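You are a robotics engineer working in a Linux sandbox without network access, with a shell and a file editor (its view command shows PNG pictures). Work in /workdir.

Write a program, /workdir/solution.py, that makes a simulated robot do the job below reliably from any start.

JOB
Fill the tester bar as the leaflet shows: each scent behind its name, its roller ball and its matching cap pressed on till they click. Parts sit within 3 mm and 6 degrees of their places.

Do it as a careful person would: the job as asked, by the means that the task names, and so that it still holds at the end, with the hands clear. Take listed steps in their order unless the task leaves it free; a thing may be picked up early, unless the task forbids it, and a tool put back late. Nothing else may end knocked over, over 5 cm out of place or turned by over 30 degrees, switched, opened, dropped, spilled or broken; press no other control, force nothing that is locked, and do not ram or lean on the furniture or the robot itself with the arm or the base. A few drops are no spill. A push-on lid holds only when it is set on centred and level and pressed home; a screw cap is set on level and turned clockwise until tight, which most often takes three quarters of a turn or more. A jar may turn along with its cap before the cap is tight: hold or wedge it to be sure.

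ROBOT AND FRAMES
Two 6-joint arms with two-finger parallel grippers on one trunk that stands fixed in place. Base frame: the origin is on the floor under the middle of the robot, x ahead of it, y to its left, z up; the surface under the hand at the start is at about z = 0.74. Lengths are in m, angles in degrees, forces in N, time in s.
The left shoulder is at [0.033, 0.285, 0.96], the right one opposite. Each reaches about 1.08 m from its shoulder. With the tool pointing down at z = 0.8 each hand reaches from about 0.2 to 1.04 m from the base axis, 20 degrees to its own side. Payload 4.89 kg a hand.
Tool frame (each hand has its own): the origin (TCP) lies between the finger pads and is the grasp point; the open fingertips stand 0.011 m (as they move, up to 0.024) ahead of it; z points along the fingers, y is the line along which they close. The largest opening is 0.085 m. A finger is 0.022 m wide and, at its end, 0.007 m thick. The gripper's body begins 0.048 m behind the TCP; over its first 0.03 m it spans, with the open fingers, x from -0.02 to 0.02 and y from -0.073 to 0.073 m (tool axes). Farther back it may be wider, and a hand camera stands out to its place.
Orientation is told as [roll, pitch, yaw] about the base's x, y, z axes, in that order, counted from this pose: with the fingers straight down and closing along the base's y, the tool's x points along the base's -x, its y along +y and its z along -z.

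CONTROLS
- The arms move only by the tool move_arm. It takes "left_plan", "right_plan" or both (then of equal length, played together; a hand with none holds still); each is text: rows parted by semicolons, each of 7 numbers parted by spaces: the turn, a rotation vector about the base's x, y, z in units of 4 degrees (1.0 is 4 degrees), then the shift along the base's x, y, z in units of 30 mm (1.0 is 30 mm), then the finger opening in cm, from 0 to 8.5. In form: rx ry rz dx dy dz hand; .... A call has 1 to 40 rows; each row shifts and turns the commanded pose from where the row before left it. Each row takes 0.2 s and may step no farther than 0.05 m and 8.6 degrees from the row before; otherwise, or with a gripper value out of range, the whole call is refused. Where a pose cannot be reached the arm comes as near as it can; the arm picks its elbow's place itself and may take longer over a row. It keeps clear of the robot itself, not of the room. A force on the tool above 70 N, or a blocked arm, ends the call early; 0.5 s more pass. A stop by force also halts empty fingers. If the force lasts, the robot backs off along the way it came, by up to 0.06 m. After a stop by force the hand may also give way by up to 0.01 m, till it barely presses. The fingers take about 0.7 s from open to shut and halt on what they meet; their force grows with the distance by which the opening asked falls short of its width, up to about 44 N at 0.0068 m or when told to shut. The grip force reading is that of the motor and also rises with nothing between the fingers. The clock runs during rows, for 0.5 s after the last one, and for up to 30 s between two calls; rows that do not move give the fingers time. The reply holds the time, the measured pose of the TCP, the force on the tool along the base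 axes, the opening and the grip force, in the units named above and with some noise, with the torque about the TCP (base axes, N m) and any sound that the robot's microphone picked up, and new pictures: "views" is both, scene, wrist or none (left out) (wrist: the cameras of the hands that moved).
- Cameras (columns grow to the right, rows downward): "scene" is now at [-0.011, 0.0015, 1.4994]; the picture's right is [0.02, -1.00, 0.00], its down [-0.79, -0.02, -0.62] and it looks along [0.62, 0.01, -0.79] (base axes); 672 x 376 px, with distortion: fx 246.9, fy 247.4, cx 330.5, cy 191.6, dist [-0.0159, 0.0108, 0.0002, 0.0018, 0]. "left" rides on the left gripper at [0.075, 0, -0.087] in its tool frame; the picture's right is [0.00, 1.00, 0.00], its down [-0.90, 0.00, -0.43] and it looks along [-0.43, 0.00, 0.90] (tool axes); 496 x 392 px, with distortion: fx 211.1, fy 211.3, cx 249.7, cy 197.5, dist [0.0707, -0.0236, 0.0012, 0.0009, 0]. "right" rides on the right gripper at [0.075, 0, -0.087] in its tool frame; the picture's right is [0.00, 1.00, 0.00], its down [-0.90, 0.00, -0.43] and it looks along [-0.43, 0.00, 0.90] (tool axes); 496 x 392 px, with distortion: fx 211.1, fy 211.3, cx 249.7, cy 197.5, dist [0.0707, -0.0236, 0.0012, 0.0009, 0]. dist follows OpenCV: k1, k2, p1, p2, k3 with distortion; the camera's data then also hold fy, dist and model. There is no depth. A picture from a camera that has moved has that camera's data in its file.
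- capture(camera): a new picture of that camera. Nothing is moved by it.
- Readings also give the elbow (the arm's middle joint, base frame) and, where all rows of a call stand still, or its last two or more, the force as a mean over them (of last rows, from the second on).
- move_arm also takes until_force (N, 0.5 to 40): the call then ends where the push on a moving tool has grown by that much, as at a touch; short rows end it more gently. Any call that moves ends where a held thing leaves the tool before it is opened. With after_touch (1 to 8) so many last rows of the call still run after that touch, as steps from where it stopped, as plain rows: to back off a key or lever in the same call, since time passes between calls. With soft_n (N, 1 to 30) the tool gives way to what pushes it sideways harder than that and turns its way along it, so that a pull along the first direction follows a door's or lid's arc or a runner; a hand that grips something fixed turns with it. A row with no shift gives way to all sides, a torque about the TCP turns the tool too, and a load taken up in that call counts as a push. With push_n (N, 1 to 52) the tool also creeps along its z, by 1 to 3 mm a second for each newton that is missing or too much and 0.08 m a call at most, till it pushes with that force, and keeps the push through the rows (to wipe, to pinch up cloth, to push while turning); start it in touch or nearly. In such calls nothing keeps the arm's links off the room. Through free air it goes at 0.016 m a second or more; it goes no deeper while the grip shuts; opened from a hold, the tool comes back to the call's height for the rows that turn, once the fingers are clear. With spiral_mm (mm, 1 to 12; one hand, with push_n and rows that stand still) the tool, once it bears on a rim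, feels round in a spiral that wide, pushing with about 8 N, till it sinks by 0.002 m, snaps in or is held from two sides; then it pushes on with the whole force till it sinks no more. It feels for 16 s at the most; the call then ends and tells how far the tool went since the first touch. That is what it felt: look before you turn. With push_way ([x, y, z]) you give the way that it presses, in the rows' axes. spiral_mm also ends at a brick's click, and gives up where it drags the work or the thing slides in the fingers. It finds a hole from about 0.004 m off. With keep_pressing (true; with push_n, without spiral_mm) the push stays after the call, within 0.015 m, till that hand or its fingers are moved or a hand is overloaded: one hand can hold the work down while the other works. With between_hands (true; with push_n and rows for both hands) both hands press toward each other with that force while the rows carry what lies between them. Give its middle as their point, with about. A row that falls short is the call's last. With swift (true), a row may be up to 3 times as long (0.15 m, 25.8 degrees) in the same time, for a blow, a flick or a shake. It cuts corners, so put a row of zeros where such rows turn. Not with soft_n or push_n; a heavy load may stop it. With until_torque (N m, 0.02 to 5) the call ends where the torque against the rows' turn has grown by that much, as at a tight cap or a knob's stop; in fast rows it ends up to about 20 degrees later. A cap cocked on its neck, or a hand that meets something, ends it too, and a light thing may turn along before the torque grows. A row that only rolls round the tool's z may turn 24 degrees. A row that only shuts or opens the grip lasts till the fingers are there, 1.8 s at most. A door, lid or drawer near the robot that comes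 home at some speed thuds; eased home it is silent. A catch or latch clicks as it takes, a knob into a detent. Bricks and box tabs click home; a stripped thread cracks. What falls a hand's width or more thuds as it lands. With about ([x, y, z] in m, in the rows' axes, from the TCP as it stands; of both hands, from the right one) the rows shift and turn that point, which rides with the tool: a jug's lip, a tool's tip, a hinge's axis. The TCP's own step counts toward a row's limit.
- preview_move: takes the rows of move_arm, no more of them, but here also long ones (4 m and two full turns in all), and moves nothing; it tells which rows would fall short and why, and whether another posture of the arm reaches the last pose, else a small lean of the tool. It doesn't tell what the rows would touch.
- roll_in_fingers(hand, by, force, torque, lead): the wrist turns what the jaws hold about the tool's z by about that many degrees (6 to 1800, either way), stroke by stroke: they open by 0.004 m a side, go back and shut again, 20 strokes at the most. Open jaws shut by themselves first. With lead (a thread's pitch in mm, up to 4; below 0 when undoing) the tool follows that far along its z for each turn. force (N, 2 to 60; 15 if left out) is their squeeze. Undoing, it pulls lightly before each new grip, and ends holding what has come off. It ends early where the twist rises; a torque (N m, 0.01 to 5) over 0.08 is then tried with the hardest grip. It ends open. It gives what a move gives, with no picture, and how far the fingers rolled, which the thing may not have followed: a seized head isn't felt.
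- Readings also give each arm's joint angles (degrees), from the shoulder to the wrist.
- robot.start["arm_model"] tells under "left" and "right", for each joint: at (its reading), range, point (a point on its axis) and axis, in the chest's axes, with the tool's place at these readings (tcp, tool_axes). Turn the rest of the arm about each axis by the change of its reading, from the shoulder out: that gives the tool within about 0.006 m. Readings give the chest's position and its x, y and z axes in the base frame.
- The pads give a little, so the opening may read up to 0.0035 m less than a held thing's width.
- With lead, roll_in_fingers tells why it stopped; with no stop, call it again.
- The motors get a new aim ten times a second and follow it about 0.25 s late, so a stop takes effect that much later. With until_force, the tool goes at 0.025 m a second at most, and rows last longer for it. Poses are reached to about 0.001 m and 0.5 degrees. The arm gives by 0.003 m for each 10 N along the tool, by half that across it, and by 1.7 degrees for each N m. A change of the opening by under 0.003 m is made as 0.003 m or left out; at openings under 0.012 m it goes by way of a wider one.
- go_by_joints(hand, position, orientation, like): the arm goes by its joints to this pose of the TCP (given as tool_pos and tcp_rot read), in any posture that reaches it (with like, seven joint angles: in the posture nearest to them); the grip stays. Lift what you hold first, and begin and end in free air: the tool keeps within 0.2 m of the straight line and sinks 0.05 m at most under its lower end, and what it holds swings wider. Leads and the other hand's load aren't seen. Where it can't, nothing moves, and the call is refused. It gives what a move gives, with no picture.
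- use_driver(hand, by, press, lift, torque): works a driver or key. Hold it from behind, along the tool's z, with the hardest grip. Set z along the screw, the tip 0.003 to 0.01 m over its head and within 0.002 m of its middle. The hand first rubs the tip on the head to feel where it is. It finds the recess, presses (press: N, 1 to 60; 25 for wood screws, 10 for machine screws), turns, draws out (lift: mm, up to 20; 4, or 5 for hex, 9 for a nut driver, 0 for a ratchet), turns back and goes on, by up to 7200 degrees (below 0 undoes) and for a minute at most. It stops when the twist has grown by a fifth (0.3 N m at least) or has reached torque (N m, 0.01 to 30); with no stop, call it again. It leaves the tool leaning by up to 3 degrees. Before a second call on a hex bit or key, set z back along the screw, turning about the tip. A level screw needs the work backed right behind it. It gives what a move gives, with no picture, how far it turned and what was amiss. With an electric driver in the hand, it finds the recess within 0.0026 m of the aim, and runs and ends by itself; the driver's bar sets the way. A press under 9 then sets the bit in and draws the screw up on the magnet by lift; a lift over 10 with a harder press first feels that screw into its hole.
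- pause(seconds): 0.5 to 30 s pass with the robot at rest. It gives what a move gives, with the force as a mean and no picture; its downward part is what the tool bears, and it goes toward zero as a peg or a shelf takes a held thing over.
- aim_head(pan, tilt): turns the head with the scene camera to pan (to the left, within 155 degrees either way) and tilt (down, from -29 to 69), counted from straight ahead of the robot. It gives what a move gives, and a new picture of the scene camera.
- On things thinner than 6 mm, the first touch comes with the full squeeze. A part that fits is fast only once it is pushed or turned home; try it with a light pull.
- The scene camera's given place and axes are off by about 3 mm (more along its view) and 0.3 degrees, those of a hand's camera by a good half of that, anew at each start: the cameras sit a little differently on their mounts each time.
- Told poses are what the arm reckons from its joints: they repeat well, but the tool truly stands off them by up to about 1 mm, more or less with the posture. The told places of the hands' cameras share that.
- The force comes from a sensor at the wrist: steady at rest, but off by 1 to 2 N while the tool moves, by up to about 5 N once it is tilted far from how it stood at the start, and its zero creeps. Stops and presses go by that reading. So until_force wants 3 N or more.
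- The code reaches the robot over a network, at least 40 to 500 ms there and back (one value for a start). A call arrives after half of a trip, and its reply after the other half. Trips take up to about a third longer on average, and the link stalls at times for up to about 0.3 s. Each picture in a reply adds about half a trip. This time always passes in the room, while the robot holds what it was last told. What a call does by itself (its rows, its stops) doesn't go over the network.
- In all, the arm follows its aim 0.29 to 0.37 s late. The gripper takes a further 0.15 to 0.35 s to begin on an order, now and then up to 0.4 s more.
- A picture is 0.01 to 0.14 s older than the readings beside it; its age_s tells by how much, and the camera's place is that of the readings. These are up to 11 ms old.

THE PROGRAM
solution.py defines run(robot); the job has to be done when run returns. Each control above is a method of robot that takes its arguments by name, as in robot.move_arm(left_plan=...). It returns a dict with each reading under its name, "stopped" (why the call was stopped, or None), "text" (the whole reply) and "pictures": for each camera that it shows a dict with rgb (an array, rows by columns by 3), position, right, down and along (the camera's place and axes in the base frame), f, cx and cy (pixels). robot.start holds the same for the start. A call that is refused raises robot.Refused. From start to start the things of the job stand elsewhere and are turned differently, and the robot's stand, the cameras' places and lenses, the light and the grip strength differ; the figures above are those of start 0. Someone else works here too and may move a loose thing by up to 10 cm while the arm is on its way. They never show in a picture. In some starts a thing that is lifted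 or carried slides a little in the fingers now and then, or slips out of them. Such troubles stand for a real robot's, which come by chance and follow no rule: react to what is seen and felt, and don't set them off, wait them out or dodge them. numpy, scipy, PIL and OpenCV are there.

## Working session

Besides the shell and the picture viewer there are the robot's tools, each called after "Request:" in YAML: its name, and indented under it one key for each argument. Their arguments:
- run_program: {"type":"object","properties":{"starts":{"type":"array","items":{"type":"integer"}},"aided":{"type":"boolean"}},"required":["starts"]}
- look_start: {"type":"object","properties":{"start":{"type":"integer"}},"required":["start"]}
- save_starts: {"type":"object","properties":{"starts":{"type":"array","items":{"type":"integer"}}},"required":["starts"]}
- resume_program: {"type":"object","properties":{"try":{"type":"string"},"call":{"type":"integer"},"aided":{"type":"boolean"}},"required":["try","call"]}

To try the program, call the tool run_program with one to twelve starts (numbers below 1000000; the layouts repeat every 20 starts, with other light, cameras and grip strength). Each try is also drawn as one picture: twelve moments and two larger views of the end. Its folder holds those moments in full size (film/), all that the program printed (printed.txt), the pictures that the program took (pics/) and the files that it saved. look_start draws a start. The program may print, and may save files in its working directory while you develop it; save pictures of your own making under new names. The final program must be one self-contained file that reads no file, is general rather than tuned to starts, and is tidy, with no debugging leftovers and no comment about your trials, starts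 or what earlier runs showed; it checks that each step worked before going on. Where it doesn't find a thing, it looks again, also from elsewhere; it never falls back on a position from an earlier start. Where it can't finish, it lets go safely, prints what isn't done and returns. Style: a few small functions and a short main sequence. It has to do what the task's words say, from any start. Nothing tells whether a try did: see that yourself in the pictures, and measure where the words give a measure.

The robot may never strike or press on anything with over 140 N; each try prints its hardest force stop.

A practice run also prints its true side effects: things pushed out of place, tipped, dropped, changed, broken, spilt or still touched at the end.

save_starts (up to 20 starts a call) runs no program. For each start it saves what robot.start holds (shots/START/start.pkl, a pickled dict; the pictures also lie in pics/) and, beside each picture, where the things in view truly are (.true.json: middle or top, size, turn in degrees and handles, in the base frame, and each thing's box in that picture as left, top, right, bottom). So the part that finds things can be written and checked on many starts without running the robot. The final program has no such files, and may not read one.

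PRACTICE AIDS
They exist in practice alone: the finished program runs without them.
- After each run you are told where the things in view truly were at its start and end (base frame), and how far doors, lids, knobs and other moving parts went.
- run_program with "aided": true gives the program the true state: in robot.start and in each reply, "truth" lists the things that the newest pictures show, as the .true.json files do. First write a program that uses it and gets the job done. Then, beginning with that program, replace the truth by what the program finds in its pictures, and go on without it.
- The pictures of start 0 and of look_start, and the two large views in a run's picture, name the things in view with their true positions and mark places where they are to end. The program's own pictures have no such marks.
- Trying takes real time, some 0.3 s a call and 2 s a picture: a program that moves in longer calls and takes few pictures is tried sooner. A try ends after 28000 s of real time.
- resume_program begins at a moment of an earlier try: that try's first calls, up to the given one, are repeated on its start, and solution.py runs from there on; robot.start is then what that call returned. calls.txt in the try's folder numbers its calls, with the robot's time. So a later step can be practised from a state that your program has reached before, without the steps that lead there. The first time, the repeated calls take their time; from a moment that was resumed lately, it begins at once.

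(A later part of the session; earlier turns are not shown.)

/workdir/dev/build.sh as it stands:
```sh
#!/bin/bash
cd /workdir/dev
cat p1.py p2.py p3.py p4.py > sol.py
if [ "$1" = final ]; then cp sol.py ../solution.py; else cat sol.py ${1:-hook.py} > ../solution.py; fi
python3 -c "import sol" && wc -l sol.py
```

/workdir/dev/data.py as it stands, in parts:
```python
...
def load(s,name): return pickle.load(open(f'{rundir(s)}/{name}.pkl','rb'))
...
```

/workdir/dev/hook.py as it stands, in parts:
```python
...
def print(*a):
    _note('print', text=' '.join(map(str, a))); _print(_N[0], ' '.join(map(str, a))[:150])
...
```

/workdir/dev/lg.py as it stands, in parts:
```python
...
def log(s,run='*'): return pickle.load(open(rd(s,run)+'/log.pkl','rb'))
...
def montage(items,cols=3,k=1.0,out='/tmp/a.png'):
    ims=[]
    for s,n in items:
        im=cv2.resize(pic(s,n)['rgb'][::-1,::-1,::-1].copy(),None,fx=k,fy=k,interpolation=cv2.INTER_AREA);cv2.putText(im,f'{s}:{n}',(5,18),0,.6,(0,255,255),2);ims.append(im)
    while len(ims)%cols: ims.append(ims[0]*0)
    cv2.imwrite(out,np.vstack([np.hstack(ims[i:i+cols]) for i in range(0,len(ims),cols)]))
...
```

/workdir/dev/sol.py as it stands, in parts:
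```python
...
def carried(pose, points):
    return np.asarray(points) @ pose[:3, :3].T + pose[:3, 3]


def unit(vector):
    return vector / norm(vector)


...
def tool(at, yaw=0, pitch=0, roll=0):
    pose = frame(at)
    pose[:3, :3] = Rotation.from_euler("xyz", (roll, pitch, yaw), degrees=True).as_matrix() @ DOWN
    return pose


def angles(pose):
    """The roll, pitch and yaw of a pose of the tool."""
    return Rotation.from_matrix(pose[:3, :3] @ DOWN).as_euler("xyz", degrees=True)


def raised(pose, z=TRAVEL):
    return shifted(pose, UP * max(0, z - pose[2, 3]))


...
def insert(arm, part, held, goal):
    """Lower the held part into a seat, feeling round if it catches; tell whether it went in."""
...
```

```bash
cd /workdir/dev; cat p4.py
```

```text
# ---------------------------------------------------------------- the bench

BAR_SHELL = lattice(np.linspace(-0.048, 0.048, 17), np.linspace(-0.162, 0.162, 55), [0])


class Bench:
    """The robot, and what it knows of the bar, the parts and the other things on the table."""

    def __init__(self, robot):
        self.robot, self.parts = robot, list_parts()
        self.arms = [Arm(robot, "left"), Arm(robot, "right")]
        self.bar, self.clutter, self.busy, self.surveys = None, None, None, 0

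    def use(self, arm):
        """Park the other arm, so that this one has the table."""
        if self.busy is not arm:
            self.arms[arm is self.arms[0]].park()
            self.busy = arm
        return arm

    def find_bar(self):
        """Spot the bar with the head's camera, or else with a hand's."""
        self.bar = spot_bar(View(self.robot.start["pictures"]["scene"]))
        for x, y in itertools.product((0.55, 0.7, 0.4), (0, -0.15, 0.15)):
            if self.bar is None:
                arm = self.use(self.arms[y <= 0])
                arm.travel(tool((x, y, TABLE + 0.28)))
                self.bar = spot_bar(arm.look())
        if self.bar is None:
            raise Setback("the bar is not to be seen")

    def calibrate(self, arm):
        """Find how a hand's camera sits on its mount, by looking at the bar's names from several sides."""
        self.use(arm)
        for _ in range(3):
            views = []
            for yaw, offset in ((0, (0, 0, 0.216)), (0, (0.01, 0, 0.126)),
                                (70, (-0.02, 0.02, 0.126)), (-70, (-0.02, -0.02, 0.126))):
                arm.travel(tool(self.bar[:3, 3] + offset, yaw), TABLE + 0.16)
                views.append(arm.look())
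            rough = spot_bar(views[0])
            if rough is not None:
                self.bar, share, mount = fit(views, LABELS, rough, (10, 10, 0.3, 0, 0, 3),
                                             (3, 3, 3, 0.3, 0.3, 0.3), (6, 4, 3, 2, 2))
                if share > 0.8:
                    arm.mount = arm.mount @ mount
                    return
        raise Setback("the names on the bar are not to be made out")

    def sight_bar(self, views):
        """Correct the bar's frame by these views, and tell whether they show it."""
        for rough in itertools.chain([self.bar], map(spot_bar, views)):
            if rough is not None:
                pose, share, _ = fit(views, LABELS, rough, (5, 5, 0.1, 0, 0, 2), reaches=(5, 3, 2, 2))
                if share > 0.7:
                    self.bar = pose
                    for part in self.parts:
                        if part.done:
                            part.pose = pose @ frame(part.seat)
                    return True
        return False

    def scan(self):
        """Pairs of pictures from all over the table, taken from other places each time."""
        views, nudge = [], 0.04 * np.array([np.sin(2.4 * self.surveys), np.sin(1.5 * self.surveys)])
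        self.surveys += 1
        rows = [(-0.20, -0.06, 0.08, 0.22), (0.22, 0.08, -0.06, -0.20)]
        stations = [self.bar[:2, 3] + nudge + (dx, dy) for i, dy in enumerate((0.30, 0.12, -0.06, -0.26))
                    for dx in rows[i % 2]]
        for arm in sorted(self.arms, key=lambda arm: arm is not self.busy):
            for x, y in stations:
                if (y > 0) == (arm.sign > 0):
                    poses = [[tool((x + dx + step, y + step, TABLE + 0.26)) for step in (-0.014, 0.014)]
                             for dx in (0, -0.03, 0.03, -0.06, 0.06, -0.09, -0.12)]
                    for pose in next((pair for pair in poses if all(map(arm.reaches, pair))), []):
                        self.use(arm).travel(pose)
                        views.append(arm.look())
        return views

    def survey(self):
        """Find the bar, the parts that are still to do, and what else stands on the table."""
        views = self.scan()
        near = sorted(views, key=lambda view: norm(view.pose[:2, 3] - self.bar[:2, 3] + (0.1, 0)))
        if not self.sight_bar(near[:4]):
            raise Setback("the bar is not to be seen")
        cloud = relief(views)
        self.locate(views, cloud)
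        known = np.vstack([carried(self.bar, BAR_SHELL)] + self.shells())
        self.clutter = cloud[cKDTree(known).query(cloud)[0] > 0.01]

    def locate(self, views, cloud):
        """Give each part that is still to do the free place that looks most like it."""
        solid, to_bar = cKDTree(cloud), inv(self.bar)
        todo = [part for part in self.parts if not part.done]

        def loose(spot):
            x, y, _ = carried(to_bar, spot)
            return (abs(x) > 0.048 or abs(y) > 0.162) and abs(x) < 0.42 and abs(y) < 0.55

        def loose_and_solid(spot):
            return loose(spot) and solid.query(spot)[0] < 0.008

        offers = []
        for kind, colour in {(part.kind, part.colour) for part in todo if part.kind is not CARD}:
            for lying in (False, True) if kind is CAP else (False,):
                allowed, keep = (loose_and_solid, 10) if kind is ROLLER else (loose, 3)
                for score, pose in search(views, kind, colour, lying, allowed, keep):
                    if score > kind.likeness:
                        offers.append((score - 0.3 * norm(pose[:2, 3] - self.bar[:2, 3]), kind, colour, pose))
        for part in todo:
            part.pose = spot_card(views) if part.kind is CARD else None
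        for _, kind, colour, pose in sorted(offers, key=lambda offer: -offer[0]):
            middle = carried(pose, (0, 0, kind.height / 2))
            takers = [part for part in todo if (part.kind, part.colour) == (kind, colour) and part.pose is None]
            if takers and all(norm((part.middle - middle)[:2]) > 0.018 for part in todo if part.pose is not None):
                takers[0].pose = pose

    def shells(self, but=()):
        return [carried(part.pose, part.kind.shell) for part in self.parts
                if part.pose is not None and part not in but]

    def obstacles(self, part):
        """The things that a hand has to keep clear of while it handles this part, each as points."""
        stack = [part, part.below, part.below and part.below.below]
        return [self.clutter, carried(self.bar, BAR_SHELL)] + self.shells(stack)

    def free_spot(self, part):
        """A place on the table before the bar, with room to both sides."""
        spots = carried(self.bar, lattice(np.arange(-0.22, -0.1, 0.01), np.arange(-0.25, 0.26, 0.01), [0]))[:, :2]
        room = cKDTree(np.vstack(self.obstacles(part))[:, :2] * (1, 0.5)).query(spots * (1, 0.5))[0]
        return np.r_[spots[np.argmax(np.minimum(room, 0.11) - 0.05 * abs(spots[:, 1]))], TABLE]


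# ---------------------------------------------------------------- grips

@dataclass
class Grip:
    pose: np.ndarray        # of the tool, in the part's frame
    width: float

    @property
    def opening(self):
        return max(self.width + 0.013, 0.026)


def grip_on(part, yaw, lean, width=None):
    """The grip with the hand at this yaw and lean, and the fingertips just past the place to hold."""
    kind = part.kind
    pivot = part.middle if part.lying else carried(part.pose, UP * kind.hold)
    spare = min(0.008, pivot[2] - TABLE - 0.002) - 0.011 * abs(np.sin(np.radians(lean)))
    pose = tool(pivot, yaw, lean) @ frame(UP * (spare / np.cos(np.radians(lean)) - TIPS))
    return Grip(inv(part.pose) @ pose, width or 2 * kind.radius)


def grips_on(part):
    if part.lying:
        along = heading(part.pose[:3, 2])
        return [grip_on(part, along + turn, lean, part.kind.height if turn % 180 else None)
                for turn in (0, 90, 180, 270) for lean in ((0,) if turn % 180 else (0, -15, 15, -30, 30))]
    yaws = heading(part.pose[:3, 0]) + np.array([-90, 90]) if part.kind is CARD else range(-165, 166, 15)
    return [grip_on(part, yaw, lean) for yaw in yaws for lean in (0, -12, 12, -24, 24)]


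def spins(pose):
    return [shifted(pose, STILL, UP * turn) for turn in range(0, 360, 15)]


def travel_height(part):
    return TRAVEL + 0.04 * (part.kind is CARD)


def plan(bench, part, grips, goals):
    """The arm, grip and goal with which the hand keeps clearest, most upright and least turned."""
    def near(pose):
        groups = [points[norm(points[:, :2] - pose[:2, 3], axis=1) < 0.22] for points in bench.obstacles(part)]
        return [points for points in groups if len(points)]

    def cost(arm, pose, opening, groups):
        if not (arm.reaches(pose) and arm.reaches(raised(pose, travel_height(part)))):
            return np.inf
        _, pitch, yaw = angles(pose)
        crowding = sum(np.exp(-clearance(points, pose, opening) / 0.005) for points in groups)
        return 5 * crowding + abs(pitch) / 50 + abs(yaw) / 400 + 0.1 * (arm is not bench.busy)

    here, there = near(part.pose), near(goals[0])
    picks = [(cost(arm, part.pose @ grip.pose, grip.opening, here), arm, grip) for arm in bench.arms for grip in grips]
    best, least = None, np.inf
    for first, arm, grip in sorted(picks, key=lambda pick: pick[0])[:60]:
        for goal in goals if first < least else ():
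            total = first + cost(arm, goal @ grip.pose, grip.opening, there)
            if total < least:
                best, least = (arm, grip, goal), total
    if best is None:
        raise Setback("it is out of reach")
    return best


# ---------------------------------------------------------------- handling

RETRIES = [STILL] + [radius * np.array([np.cos(a), np.sin(a), 0])
                     for radius in (0.001, 0.002) for a in np.radians((0, 180, 60, 240, 120, 300))]


def pick(arm, part, grip):
    """Look at a part from two sides, take hold of it, and return its frame in the tool's."""
    above = raised(part.pose @ grip.pose)
    sides = [above @ frame(turn=UP * turn) @ frame((back, 0, 0)) for back in (0.06, 0) for turn in (90, -90)]
    if part.kind is CARD:
        sides = [pose for pose in sides if pose[:3, 0] @ part.pose[:3, 0] < 0]
    sides = [] if part.lying else [pose for pose in sides if arm.reaches(pose)]
    arm.travel(min(sides[:2], key=lambda pose: abs(angles(pose)[2]), default=above))
    arm.grip(WIDE)
    views = [arm.look()]
    if not refit(views, part):
        raise Setback("it is not where it was")
    arm.opening = grip.opening
    arm.travel(shifted(part.pose @ grip.pose, UP * 0.055))
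    if not refit(views + [arm.look()], part):
        raise Setback("it is not where it was")
    target = part.pose @ grip.pose
    arm.settle(shifted(target, UP * 0.045), STILL)
    if arm.lower(arm.pose[2, 3] - target[2, 3], 8, 0.004):
        raise Setback("the fingers met something")
    held = inv(grip.pose)
    held[[0, 2], 3] = carried(inv(arm.pose), part.pose[:3, 3])[[0, 2]]
    arm.grip(0)
    if abs(arm.width - grip.width) > 0.003:
        raise Setback("the fingers did not get it")
    return held


def carry(arm, part, pose):
    """Bring the held part over a pose of the tool."""
    width = arm.width
    arm.travel(raised(pose, travel_height(part)), travel_height(part))
    if abs(arm.width - width) > 0.002:
        raise Setback("it slipped from the fingers")


def insert(arm, part, held, goal):
    """Lower the held part into a seat, feeling round if it catches; tell whether it went in."""
    kind = part.kind
    for offset in RETRIES:
        arm.settle(shifted(goal, offset + UP * (kind.entry + 0.004)) @ inv(held), held[:3, 3])
        if arm.lower(kind.entry + 0.015, 12) and (arm.pose @ held)[2, 3] < goal[2, 3] + kind.short:
            return True
        arm.move(shifted(arm.pose, UP * 0.008))
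    return False


def set_down(arm, part, grip, held, goal):
    """Put the held part down gently, and let go."""
    carry(arm, part, goal @ inv(held))
    arm.move(shifted(goal, UP * 0.03) @ inv(held))
    arm.lower(0.04, 5)
    arm.grip(grip.opening)
    part.pose = goal


def press(arm, part, clicks):
    """Press on a part's top with the shut fingers till it clicks."""
    top = carried(part.pose, UP * part.kind.height)
    arm.move(shifted(arm.pose, UP * (top[2] + TIPS + 0.02 - arm.pose[2, 3])))
    arm.move(tool(top + UP * (TIPS + 0.015), angles(arm.pose)[2]))
    arm.grip(0)
    unloaded = arm.push
    arm.lower(0.025, 10)
    for _ in range(10):
        if arm.clicks > clicks:
            return
        if arm.push - unloaded < 50:
            arm.play([(STILL, -UP * 0.0015)] * 2)
    raise Setback("it did not click")


def stand_up(bench, part):
    """Lay a lying part in the open, see which end is its top, and stand it on its foot."""
    spot = bench.free_spot(part)
    goals = [resting(part.kind, spot + UP * part.kind.radius, toward) for toward in (90, -90)]
    arm, grip, goal = plan(bench, part, grips_on(part), goals)
    set_down(arm, part, grip, pick(bench.use(arm), part, grip), goal)
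    views = []
    for sense in (1, -1):
        toward = sense * part.pose[:3, 2]
        arm.travel(tool(part.middle - 0.075 * toward + UP * 0.13, heading(toward)))
        arm.grip(WIDE)
        views.append(arm.look())
    if not refit(views, part):
        raise Setback("it rolled away")
    if end_shade(views[0], part) > end_shade(views[1], part):
        part.pose = part.pose @ frame(UP * part.kind.height, (180, 0, 0))
    grip = grip_on(part, heading(part.pose[:3, 2]), 50)
    arm, grip, goal = plan(bench, part, [grip], spins(frame(spot)))
    set_down(arm, part, grip, pick(bench.use(arm), part, grip), goal)


def fit_in(bench, part):
    """Take a standing part and put it in its seat."""
    seat = bench.bar @ frame(part.seat)
    arm, grip, goal = plan(bench, part, grips_on(part), [seat] if part.kind is CARD else spins(seat))
    goal = inv(bench.bar) @ goal
    held = pick(bench.use(arm), part, grip)
    over = carried(bench.bar, part.seat)
    stations = [tool((over[0] + dx, over[1] + dy, travel_height(part))) for dx, dy in ((0, 0), (-0.06, 0), (-0.06, 0.08), (-0.06, -0.08))]
    seen = False
    for station in filter(arm.reaches, stations):
        carry(arm, part, station)
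        seen = bench.sight_bar([arm.look()])
        if seen:
            break
    clicks, goal = arm.clicks, bench.bar @ goal
    carry(arm, part, goal @ inv(held))
    if not (seen and insert(arm, part, held, goal)):
        set_down(arm, part, grip, held, part.pose)
        raise Setback("it did not go in")
    arm.grip(grip.opening)
    part.pose = goal
    if part.kind.clicks and arm.clicks == clicks:
        press(arm, part, clicks)
    part.done = True


def let_go(arm):
    """Put down whatever the hand may hold, and go up."""
    if arm.opening == 0 and arm.width > 0.002:
        arm.lower(arm.pose[2, 3] - TABLE - TIPS, 5, 0.004)
        arm.grip(min(arm.width + 0.012, WIDE))
    arm.move(raised(arm.pose))


def next_part(parts):
    """The part to do next, in the leaflet's order."""
    ready = [part for part in parts if not part.done and part.tries < 4 and (not part.below or part.below.done)]
    return min(ready, key=lambda part: (KINDS.index(part.kind), part.tries, part.lying), default=None)


def fill(bench):
    stale = True
    while part := next_part(bench.parts):
        try:
            if stale or part.pose is None:
                bench.survey()
                stale, part = False, next_part(bench.parts)
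            if part.pose is None:
                raise Setback("it is not to be seen")
            if part.lying:
                stand_up(bench, part)
            fit_in(bench, part)
        except Setback as setback:
            print(f"{part.name}: {setback}")
            part.tries, stale = part.tries + 1, True
            let_go(bench.busy)


def run(robot):
    bench = Bench(robot)
    try:
        bench.find_bar()
        for arm in bench.arms:
            bench.calibrate(arm)
        fill(bench)
        bench.busy.park()
    except (Setback, robot.Refused) as setback:
        print(f"Stopped: {setback}")
    undone = [part.name for part in bench.parts if not part.done]
    print("Not done: " + ", ".join(undone) if undone else "The tester bar is filled.")
```

```bash
cd /workdir/dev; ./build.sh final; cat lg.py; cat st2.py; cat t_cl.py; cat t_cl2.py; cat t_plan.py; ls ../runs; ls ../runs/009 ../runs/009/* | head -40
```

```text
884 sol.py
import pickle,glob,json,sys,cv2,numpy as np
from sol import *
np.set_printoptions(suppress=True,linewidth=200,precision=4)
def rd(s,run='*'): return sorted(glob.glob(f'/workdir/runs/{run}_start{s}'))[-1]
def log(s,run='*'): return pickle.load(open(rd(s,run)+'/log.pkl','rb'))
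def things(d):
    t=d.get('truth') or []; return t['things'] if isinstance(t,dict) else t
import functools
@functools.cache
def files(s,run='*'):
    F=sorted((f for f in glob.glob(f'{rd(s,run)}/pics/*.json') if '/000_' not in f),key=lambda f:int(f.split('/')[-1].split('_')[0]))
    return dict(zip([e['call'] for e in log(s,run) if e['tag']=='call' and e['name']=='capture'],F))
def montage(items,cols=3,k=1.0,out='/tmp/a.png'):
    ims=[]
    for s,n in items:
        im=cv2.resize(pic(s,n)['rgb'][::-1,::-1,::-1].copy(),None,fx=k,fy=k,interpolation=cv2.INTER_AREA);cv2.putText(im,f'{s}:{n}',(5,18),0,.6,(0,255,255),2);ims.append(im)
    while len(ims)%cols: ims.append(ims[0]*0)
    cv2.imwrite(out,np.vstack([np.hstack(ims[i:i+cols]) for i in range(0,len(ims),cols)]))
def pic(s,n,run='*'):
    f=files(s,run)[n];p=json.load(open(f));p['rgb']=cv2.imread(f[:-4]+'png')[...,::-1];p['side']=f.split('_')[-1][:-5];p['file']=f[:-4]+'png';return p
def mounts(L): return {e['side']:e['mount'] for e in L if e['tag']=='calibrate'}
def view(s,n,L,run='*'):
    p=pic(s,n,run);return View(p,mounts(L)[p['side']])
def calls(L): return {e['call']:e for e in L if e['tag']=='call'}
def nearest(d,name,p):
    c=[t for t in things(d) if name in t['name']]
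    return min(c,key=lambda t:norm(np.subtract(t['centre'],p))) if c else None
def key(name): return 'roller' if 'roller' in name else 'cap' if 'cap' in name else name.split()[0]+' tester' if 'bottle' in name else name
def show(s,a,b,name=None,run='*'):
    for e in log(s,run):
        if a<=e['call']<=b:
            if e['tag']=='call':
                d=e['d'];sd=e['side'];o=f"{e['call']} {e['name'][:3]} {sd[0]}"
                if sd+'_tool_pos' in d:
                    p=d[sd+'_tool_pos'];o+=f" t{d['time_s']:.0f} {p} {d[sd+'_tcp_rot']} F{d[sd+'_ft_force']} w{d[sd+'_gripper_width']}"
                    if 'until_force' in e['args']: o+=' uf%g'%e['args']['until_force']
                    if d['stopped']: o+=' TOUCH' if 'as much as' in d['stopped'] else ' STOP '+d['stopped'][:150]
                    if d.get('heard'): o+=' HEARD '+str(d['heard'])
                    t=name and nearest(d,name,p)
                    if t: o+=f" | {t['centre']} y{t['yaw']:.0f} t{t['tilt']}"
                print(o)
            else: print('   *',e['tag'],{k:(v[:3,3].round(4).tolist()+(angles(v).round().tolist() if k in('grasp','release') else v[:3,2].round(2).tolist()) if getattr(v,'shape',0)==(4,4) else np.round(v,4).tolist() if k in('gaps','shade') else v) for k,v in e.items() if k not in('tag','call','cpu','clutter','parts','d','mount','first')})
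if __name__=='__main__':
    a=sys.argv;show(int(a[1]),int(a[2]),int(a[3]),a[4] if len(a)>4 else None)
from lg import *
def stats(s,verbose=True):
    L=log(s);C=calls(L);out=[]
    for i,e in enumerate(L):
        if e['tag']=='plan': pl=e
        if e['tag']=='refit': rf=e
        if e['tag']=='insert':
            cs=[C[n] for n in range(e['first']+1,e['call']+1)];lows=[c for c in cs if c['args'].get('until_force')];sd=cs[0]['side']
            pk=[x for x in L[:i] if x['tag']=='pick'][-1]
            kind=[k for k in KINDS if k.name in e['part']][0]
            mid=carried(rf['pose'],UP*kind.height/2);t=nearest(C[rf['call']-1]['d'],key(e['part']),mid)
            ve=(mid-t['centre'])*1000 if t else np.zeros(3)*np.nan
            pre=C[lows[0]['call']-1]['d'];P=tool(pre[sd+'_tool_pos'],*pre[sd+'_tcp_rot'][::-1])@pk['held'];mid=carried(P,UP*kind.height/2)
            t=nearest(pre,key(e['part']),mid);he=(mid-t['centre'])*1000 if t else np.zeros(3)*np.nan
            b=nearest(pre,'tester bar',mid);B=frame([*b['centre'][:2],BAR_TOP],UP*(b['yaw']+90)) if b else None
            nx=[x for x in L[i:i+40] if x['tag'] in('press','fit_in','print')]
            out.append(dict(s=s,part=e['part'],kind=kind.name,n=len(lows),ok=e['ok'],lean=angles(pl['grasp'])[1],ve=ve,he=he,tilt=t and t['tilt'],depth=(e['pose'][2,3]-e['goal'][2,3])*1000,gaps=np.array(pl['gaps'])*1000,side=sd[0],call=e['call'],
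               push=nx[0].get('push') if nx else None,miss=(P[:2,3]-e['goal'][:2,3])*1000))
    return out
if __name__=='__main__':
    R=[r for s in sys.argv[1:] for r in stats(int(s))]
    for r in R:
        if r['n']>1 or not r['ok'] or r['gaps'].min()<3 or (r['tilt'] or 0)>2 or np.abs(r['he']).max()>2.5: print(r['s'],r['call'],r['part'],r['side'],'n',r['n'],r['ok'],'lean %.0f'%r['lean'],'ve',r['ve'].round(1),'he',r['he'].round(1),'tilt',r['tilt'],'d %.1f'%r['depth'],'gaps',r['gaps'].round())
    for k in KINDS:
        Q=[r for r in R if r['kind']==k.name];ve=np.array([r['ve'] for r in Q]);he=np.array([r['he'] for r in Q]);g=np.abs(np.nan_to_num(he,nan=99)).max(1)<6
        d=[r['depth'] for r in Q if r['ok']];pu=[r['push'] for r in Q if r['push'] is not None]
        print(k.name,len(Q),'first try',sum(r['n']==1 for r in Q),'leaned',sum(abs(r['lean'])>1 for r in Q),'ve',np.nanmedian(ve,0).round(1),np.nanstd(ve[np.abs(ve).max(1)<6],0).round(1),'he',he[g].mean(0).round(1),he[g].std(0).round(1),'depth',np.percentile(d,[0,50,100]).round(1),'press',len(pu),np.percentile(pu,[0,50,100]).round() if pu else '','miss',np.std([r['miss'] for r in Q]).round(2))
from lg import *
from top import top
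def sviews(s,k=0):
    L=log(s);e=[x for x in L if x['tag']=='survey'][k];return e,[view(s,n,L) for n in files(s) if e['first']<n<=e['call']]
if __name__=='__main__':
    s=int(sys.argv[1]);e,W=sviews(s);P=list_parts();print(len(W))
    sh=[carried(e['parts'][p.name],p.kind.shell) for p in P if e['parts'][p.name] is not None]+[carried(e['bar'],BAR_SHELL)]
    clouds=[stereo(a,b) for a,b in zip(W[::2],W[1::2])];pts=np.vstack(clouds)
    D=np.array([cKDTree(c).query(pts,distance_upper_bound=.006)[0] for c in clouds if len(c)])
    ims=[]
    for r,v in ((.004,3),(.004,4),(.003,3),(.003,4)):
        C=thinned(pts[(D<r).sum(0)>=v],.003);C=C[cKDTree(np.vstack(sh)).query(C)[0]>.01];ims.append(top(C,sh,e['bar'],k=900))
    cv2.imwrite('/tmp/a.png',np.vstack([np.hstack(ims[:2]),np.hstack(ims[2:])]))
from t_cl import *
def edgy(W,C,size,thr):
    hit=seen=0
    for v in W:
        b=cv2.GaussianBlur(v.rgb,(0,0),.8);g=cv2.morphologyEx(b,cv2.MORPH_GRADIENT,np.ones((size,size))).max(2)
        px=v.project(C)[:,None];px=np.array_split(px,4)
        ok=(np.concatenate([sample(v.clear,p) for p in px])[:,0]>.99)&(norm(C-v.pose[:3,3],axis=1)<.48)
        hit=hit+ok*(np.concatenate([sample(g,p) for p in px])[:,0]>thr);seen=seen+ok
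    return hit/np.maximum(seen,1)
if __name__=='__main__':
    s=int(sys.argv[1]);e,W=sviews(s);P=list_parts()
    sh=[carried(e['parts'][p.name],p.kind.shell) for p in P if e['parts'][p.name] is not None]+[carried(e['bar'],BAR_SHELL)]
    C=np.float64(e['clutter']);ims=[]
    for size,thr,f in ((3,.08,.75),(3,.08,.9),(5,.12,.85),(3,.05,.9)):
        ims.append(top(C[edgy(W,C,size,thr)>=f],sh,e['bar'],k=900))
    cv2.imwrite('/tmp/a.png',np.vstack([np.hstack(ims[:2]),np.hstack(ims[2:])]))
from data import *
from sol import *
import time,sys
M=pickle.load(open('mounts.pkl','rb'))
class R: pass
for s in map(int,sys.argv[1:]):
    r=R();r.start=load(s,'start');b=Bench(r);b.busy=b.arms[1]
    b.find_bar()
    W=[View(load(s,n),M[s,'left' if 'left' in n else 'right']) for n in names(s,'sur_*')]
    b.scan=lambda:W
    t=time.time();b.survey();print(s,'survey %.0fs'%(time.time()-t),len(b.clutter))
    T=alltruth(s)
    while part:=next_part(b.parts):
        if part.pose is None: print('   ',part.name,'MISSING');part.done=True;continue
        e=min(T,key=lambda t:norm(t['centre']-part.middle))
        seat=b.bar@frame(part.seat);t=time.time()
        if part.lying: sp=b.free_spot(part);goals=[resting(part.kind, sp + UP * part.kind.radius, toward) for toward in (90, -90)]
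        else: goals=[seat] if part.kind is CARD else spins(seat)
        arm,g,goal=plan(b,part,grips_on(part),goals)
        gp=[min(clearance(q,P,g.opening) for q in b.obstacles(part))*1000 for P in (part.pose@g.pose,goal@g.pose)]
        print('    %-20s %-22s %4.1f'%(part.name,e['name'],norm(e['centre']-part.middle)*1000),'L' if part.lying else ' ',arm.side[0],angles(part.pose@g.pose).round()[1:],angles(goal@g.pose).round()[1:],'gaps %.0f %.0f'%tuple(gp),'%.1fs'%(time.time()-t),goal[:2,3].round(2) if part.lying else '')
        b.busy=arm;part.pose=seat;part.done=True
002_start0
003_start0
004_start0
005_start0
006_start12
006_start13
006_start17
006_start4
006_start5
006_start9
007_start20
007_start21
007_start22
007_start23
007_start24
007_start25
007_start26
007_start27
007_start28
007_start29
008_start30
008_start31
008_start32
008_start33
008_start34
008_start35
008_start36
008_start37
008_start38
008_start39
009_start40
009_start41
009_start42
009_start43
009_start44
009_start45
010_start0
010_start4ls: cannot access '../runs/009': No such file or directory
ls: cannot access '../runs/009/*': No such file or directory
```

View /workdir/start0/pics/000_scene.png

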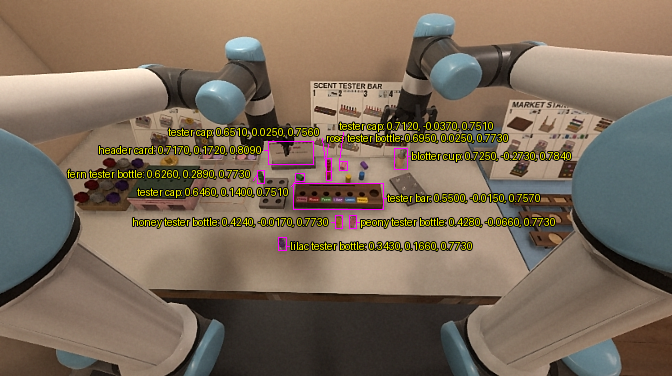

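```bash
cd /workdir; ls runs/009_start41 runs/009_start41/film | head -40; for s in 40 41 42 43 44 45; do echo == $s; cat runs/009_start$s/printed.txt | head -20; done; cat dev/e7.py; cat runs/010_start0/printed.txt | head -20; ls runs/010_start0
```

```text
runs/009_start41:
calls.txt
film
film.png
log.pkl
pics
printed.txt
solution.py

runs/009_start41/film:
00_0s.png
01_33s.png
02_81s.png
03_117s.png
04_216s.png
05_303s.png
06_470s.png
07_646s.png
08_798s.png
09_933s.png
10_1152s.png
11_1343s.png
== 40
585 peony cap: the left arm falls short
820 peony cap: it is not where it was
900 peony cap: it is not where it was
978 peony cap: it is not where it was
1108 Not done: peony cap
== 41
517 lilac cap: the fingers did not get it
834 The tester bar is filled.
== 42
616 fern cap: it is out of reach
821 The tester bar is filled.
== 43
515 rose cap: the fingers did not get it
842 blotter cup: it is not where it was
919 blotter cup: it is not where it was
1019 header card: it is not where it was
1091 header card: it is not where it was
1189 The tester bar is filled.
== 44
754 The tester bar is filled.
== 45
244 fern bottle: it did not go in
1026 The tester bar is filled.

import pickle
def run(robot):
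    b=Bench(robot);rng=np.random.default_rng(int(robot.start['left_tool_pos'][0]*1e4));out=[]
    for arm in b.arms:
        b.use(arm);arm.travel(tool((0.5,0.1*arm.sign,1.0)))
        for i in range(250):
            x,y=rng.uniform(.25,.5),rng.uniform(-.5,.5);yaw=rng.uniform(-170,120)*arm.sign;pitch=rng.choice([0,0,-15,15,-30,30,-40,50]);z=rng.choice([.78,.955])
            goal=tool((x,y,z),yaw,pitch);n=20
            way=Rotation.from_euler("xyz",np.linspace(angles(arm.pose),angles(goal),n+1),degrees=True);sh=(raised(goal)[:3,3]-arm.pose[:3,3])/n
            rows=[(t,sh) for t in (way[1:]*way[:-1].inv()).as_rotvec(degrees=True)]+[(STILL,UP*(z-TRAVEL)/4)]*4
            p=";".join(" ".join(f"{v:.4f}" for v in (*t/4,*s/.03,3.4)) for t,s in rows)
            d=robot.preview_move(**{arm.side+'_plan':p});out.append((arm.side,x,y,z,yaw,pitch,d['text'],{k:v for k,v in d.items() if k not in('text','pictures')}))
    pickle.dump(out,open('prev.pkl','wb'))
calls.txt
film
film.png
pics
prev.pkl
printed.txt
solution.py
```

View /workdir/runs/009_start41/film.png

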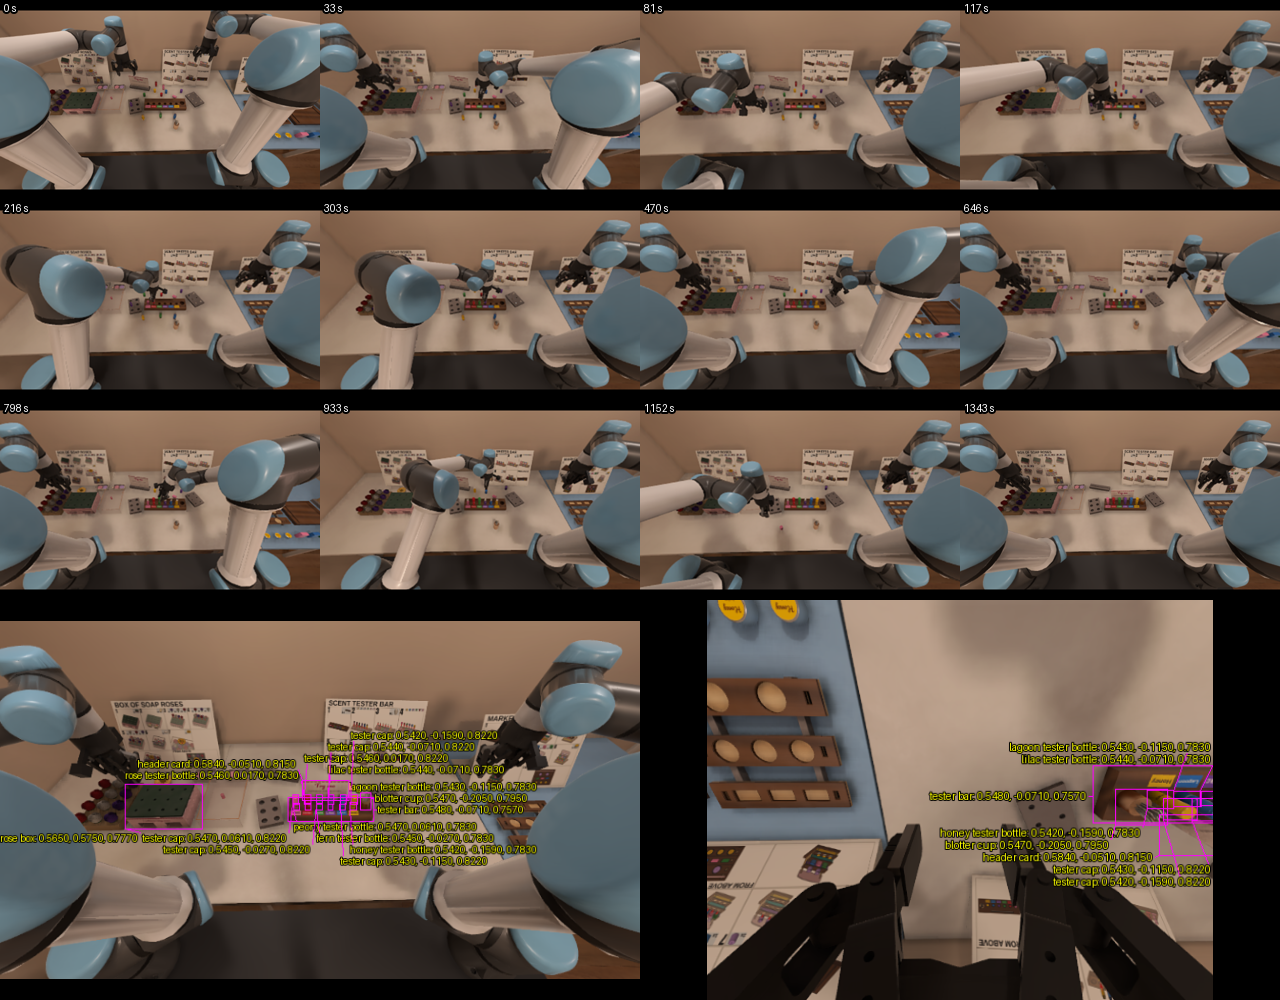

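```bash
cd /workdir/dev; python3 - <<'E'
import pickle,re,collections
from sol import *
O=[o for s in (0,4) for o in pickle.load(open(f'../runs/010_start{s}/prev.pkl','rb'))]
print(len(O)); 
seen=collections.Counter(re.sub(r'[-\d.]+','#',o[6])[:170] for o in O)
for k,v in seen.most_common(12): print(v,k)
print(O[0][7])
E
```

```text
1000
826 every row is in reach
8 right hand would fall short: row #, # (row #: joint # at its end (# is at the shoulder); short by # m and # degrees; no clear posture reaches the last pose from here; it 
8 right hand would fall short: row #, #, #, #, # (row #: joint # at its end (# is at the shoulder); short by # m and # degrees; no clear posture reaches the last pose from 
6 left hand would fall short: row #, #, # (row #: joint # at its end (# is at the shoulder); short by # m and # degrees; no clear posture reaches the last pose from here; i
6 left hand would fall short: row #, # (row #: joint # at its end (# is at the shoulder); short by # m and # degrees; no clear posture reaches the last pose from here; it d
6 left hand would fall short: row #, # (row #: the arm would meet the other arm; short by # m and # degrees; no clear posture reaches the last pose from here; it does with 
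6 right hand would fall short: row #, #, # (row #: the arm would meet the robot's body; short by # m and # degrees; another posture of the arm reaches the last pose)
6 right hand would fall short: row #, #, #, #, #, # (row #: joint # at its end (# is at the shoulder); short by # m and # degrees; no clear posture reaches the last pose fr
5 left hand would fall short: row #, #, # (row #: the arm would meet the other arm; short by # m and # degrees; no clear posture reaches the last pose from here; it does wi
5 left hand would fall short: row #, #, #, # (row #: joint # at its end (# is at the shoulder); short by # m and # degrees; no clear posture reaches the last pose from here
5 right hand would fall short: row #, #, # (row #: the arm would meet the other arm; short by # m and # degrees; no clear posture reaches the last pose from here; it does w
4 left hand would fall short: row #, #, #, #, #, # (row #: joint # at its end (# is at the shoulder); short by # m and # degrees; no clear posture reaches the last pose fro
{'stopped': None, 'every row is in reach': '', 'truth': [{'name': 'tester bar', 'centre': [0.55, -0.015, 0.757], 'size': [0.324, 0.096, 0.034], 'yaw': -90.0, 'tilt': 0, 'foot_top_z': [0.74, 0.774]}, {'name': 'peony tester bottle', 'centre': [0.428, -0.066, 0.773], 'size': [0.02, 0.02, 0.066], 'yaw': 170.0, 'tilt': 0, 'foot_top_z': [0.74, 0.806]}, {'name': 'rose tester bottle', 'centre': [0.695, 0.025, 0.773], 'size': [0.02, 0.02, 0.066], 'yaw': -100.0, 'tilt': 0, 'foot_top_z': [0.74, 0.806]}, {'name': 'fern tester bottle', 'centre': [0.626, 0.289, 0.773], 'size': [0.02, 0.02, 0.066], 'yaw': 59.0, 'tilt': 0, 'foot_top_z': [0.74, 0.806]}, {'name': 'lilac tester bottle', 'centre': [0.343, 0.166, 0.773], 'size': [0.02, 0.02, 0.066], 'yaw': 29.0, 'tilt': 0, 'foot_top_z':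 [0.74, 0.806]}, {'name': 'lagoon tester bottle', 'centre': [0.804, 0.212, 0.773], 'size': [0.02, 0.02, 0.066], 'yaw': 34.0, 'tilt': 0, 'foot_top_z': [0.74, 0.806]}, {'name': 'honey tester bottle', 'centre': [0.424, -0.017, 0.773], 'size': [0.02, 0.02, 0.066], 'yaw': -121.0, 'tilt': 0, 'foot_top_z': [0.74, 0.806]}, {'name': 'blotter cup', 'centre': [0.725, -0.273, 0.784], 'size': [0.034, 0.034, 0.089], 'yaw': -141.0, 'tilt': 0, 'foot_top_z': [0.74, 0.829]}, {'name': 'header card', 'centre': [0.717, 0.172, 0.809], 'size': [0.17, 0.003, 0.13], 'yaw': -86.0, 'tilt': 2, 'foot_top_z': [0.744, 0.874]}, {'name': 'roller ball', 'centre': [0.629, -0.251, 0.757], 'size': [0.013, 0.013, 0.023], 'yaw': -67.0, 'tilt': 0, 'foot_top_z': [0.746, 0.769]}, {'name': 'tester cap', 'centre': [0.712, -0.037, 0.751], 'size': [0.022, 0.022, 0.032], 'yaw': -18.0, 'tilt': 90, 'foot_top_z': [0.74, 0.762]}, {'name': 'roller ball', 'centre': [0.648, -0.295, 0.757], 'size': [0.013, 0.013, 0.023], 'yaw': -67.0, 'tilt': 0, 'foot_top_z': [0.746, 0.769]}, {'name': 'tester cap', 'centre': [0.651, 0.025, 0.756], 'size': [0.022, 0.022, 0.032], 'yaw': -87.0, 'tilt': 0, 'foot_top_z': [0.74, 0.772]}, {'name': 'roller ball', 'centre': [0.587, -0.268, 0.757], 'size': [0.013, 0.013, 0.023], 'yaw': -67.0, 'tilt': 0, 'foot_top_z': [0.746, 0.769]}, {'name': 'tester cap', 'centre': [0.646, 0.14, 0.751], 'size': [0.022, 0.022, 0.032], 'yaw': -129.0, 'tilt': 90, 'foot_top_z': [0.74, 0.762]}, {'name': 'roller ball', 'centre': [0.606, -0.313, 0.757], 'size': [0.013, 0.013, 0.023], 'yaw': -67.0, 'tilt': 0, 'foot_top_z': [0.746, 0.769]}]}
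```

```bash
cd /workdir/dev; cat > t_reach.py <<'E'
import pickle,re,collections
from sol import *
O=[o for s in (0,4) for o in pickle.load(open(f'../runs/010_start{s}/prev.pkl','rb'))]
def old(pose,sign):
    wrist = carried(pose, (0, 0, -0.242)) - (0.06, 0.42 * sign, 0.96)
    out = np.sqrt(max(wrist[:2] @ wrist[:2] - 0.133 ** 2, 0))
    lean = np.arctan2(pose[:2, 2] @ unit(wrist[:2]), -pose[2, 2])
    span = np.hypot(out - 0.1 * np.cos(lean), wrist[2] - 0.1 * np.sin(lean))
    return 0.25 < span < 0.805 and -170 < sign * angles(pose)[2] < 121
def new(pose,sign):
    x,y,_=carried(pose, (0, 0, -0.242))*(1,sign,1)
    return old(pose,sign) and x>(0.2 if abs(y)<.14 else .34) and y>-.33 and (y<.4 or sign*angles(pose)[2]>-130)
for f in (old,new):
    n=bad=rej=0
    for side,x,y,z,yaw,pitch,text,_ in O:
        sign=1 if side=='left' else -1;P=tool((x,y,z),yaw,pitch);ok='every row' in text
        a=f(P,sign) and f(raised(P),sign)
        n+=a;bad+=a and not ok;rej+=ok and not a
        if a and not ok and f is new: print(side,np.round((x,y*sign,z,yaw*sign,pitch),2),(carried(P,(0,0,-.242))*(1,sign,1)).round(2),text[28:150])
    print(f.__name__,n,bad,rej)
E
python3 t_reach.py; python3 - <<'E'
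import sys;sys.path.insert(0,'/workdir/dev')
import glob,json,numpy as np
P=[]
for s in range(20):
    T={}
    for f in glob.glob(f'/workdir/shots/{s}/pics/*.true.json')+glob.glob(f'/workdir/shots/{s}/*.true.json'):
        t=json.load(open(f));t=t['things'] if isinstance(t,dict) else t
        for e in t: T[e['name'],tuple(e['centre'])]=e
    P+=[(e['name'],*e['centre']) for e in T.values()]
for k in('tester bar','bottle','cap','roller','cup','card'):
    A=np.array([p[1:] for p in P if k in p[0]]);print(k,len(A),A.min(0),A.max(0))
E
```

```text
old 776 37 87
new 590 0 236
tester bar 20 [ 0.548 -0.178  0.757] [0.65  0.035 0.757]
bottle 119 [ 0.343 -0.248  0.773] [0.927 0.339 0.777]
cap 61 [ 0.633 -0.277  0.751] [0.772 0.271 0.756]
roller 80 [ 0.554 -0.474  0.757] [ 0.757 -0.174  0.757]
cup 20 [ 0.353 -0.403  0.784] [ 0.776 -0.01   0.784]
card 20 [0.712 0.033 0.809] [0.821 0.258 0.809]
```

```bash
cd /workdir/dev; python3 - <<'E'
from lg import *
L=log(41)
R=[e for e in L if e['tag']=='refit']
print([(e['call'],e['part'],e['n']) for e in R if e['n']==2])
sel=[e['call'] for e in R if e['n']==2]
montage([(41,n) for n in (sel[0],sel[2],sel[6],sel[13],sel[-2],sel[-1])],cols=3)
E
```

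```text
[(105, 'peony bottle', 2), (132, 'rose bottle', 2), (161, 'fern bottle', 2), (183, 'lilac bottle', 2), (208, 'lagoon bottle', 2), (233, 'honey bottle', 2), (258, 'peony roller ball', 2), (287, 'rose roller ball', 2), (316, 'fern roller ball', 2), (351, 'lilac roller ball', 2), (386, 'lagoon roller ball', 2), (403, 'honey roller ball', 2), (439, 'rose cap', 2), (474, 'fern cap', 2), (509, 'lilac cap', 2), (600, 'lagoon cap', 2), (647, 'honey cap', 2), (680, 'peony cap', 2), (704, 'peony cap', 2), (712, 'peony cap', 2), (733, 'peony cap', 2), (763, 'lilac cap', 2), (794, 'blotter cup', 2), (822, 'header card', 2)]
```

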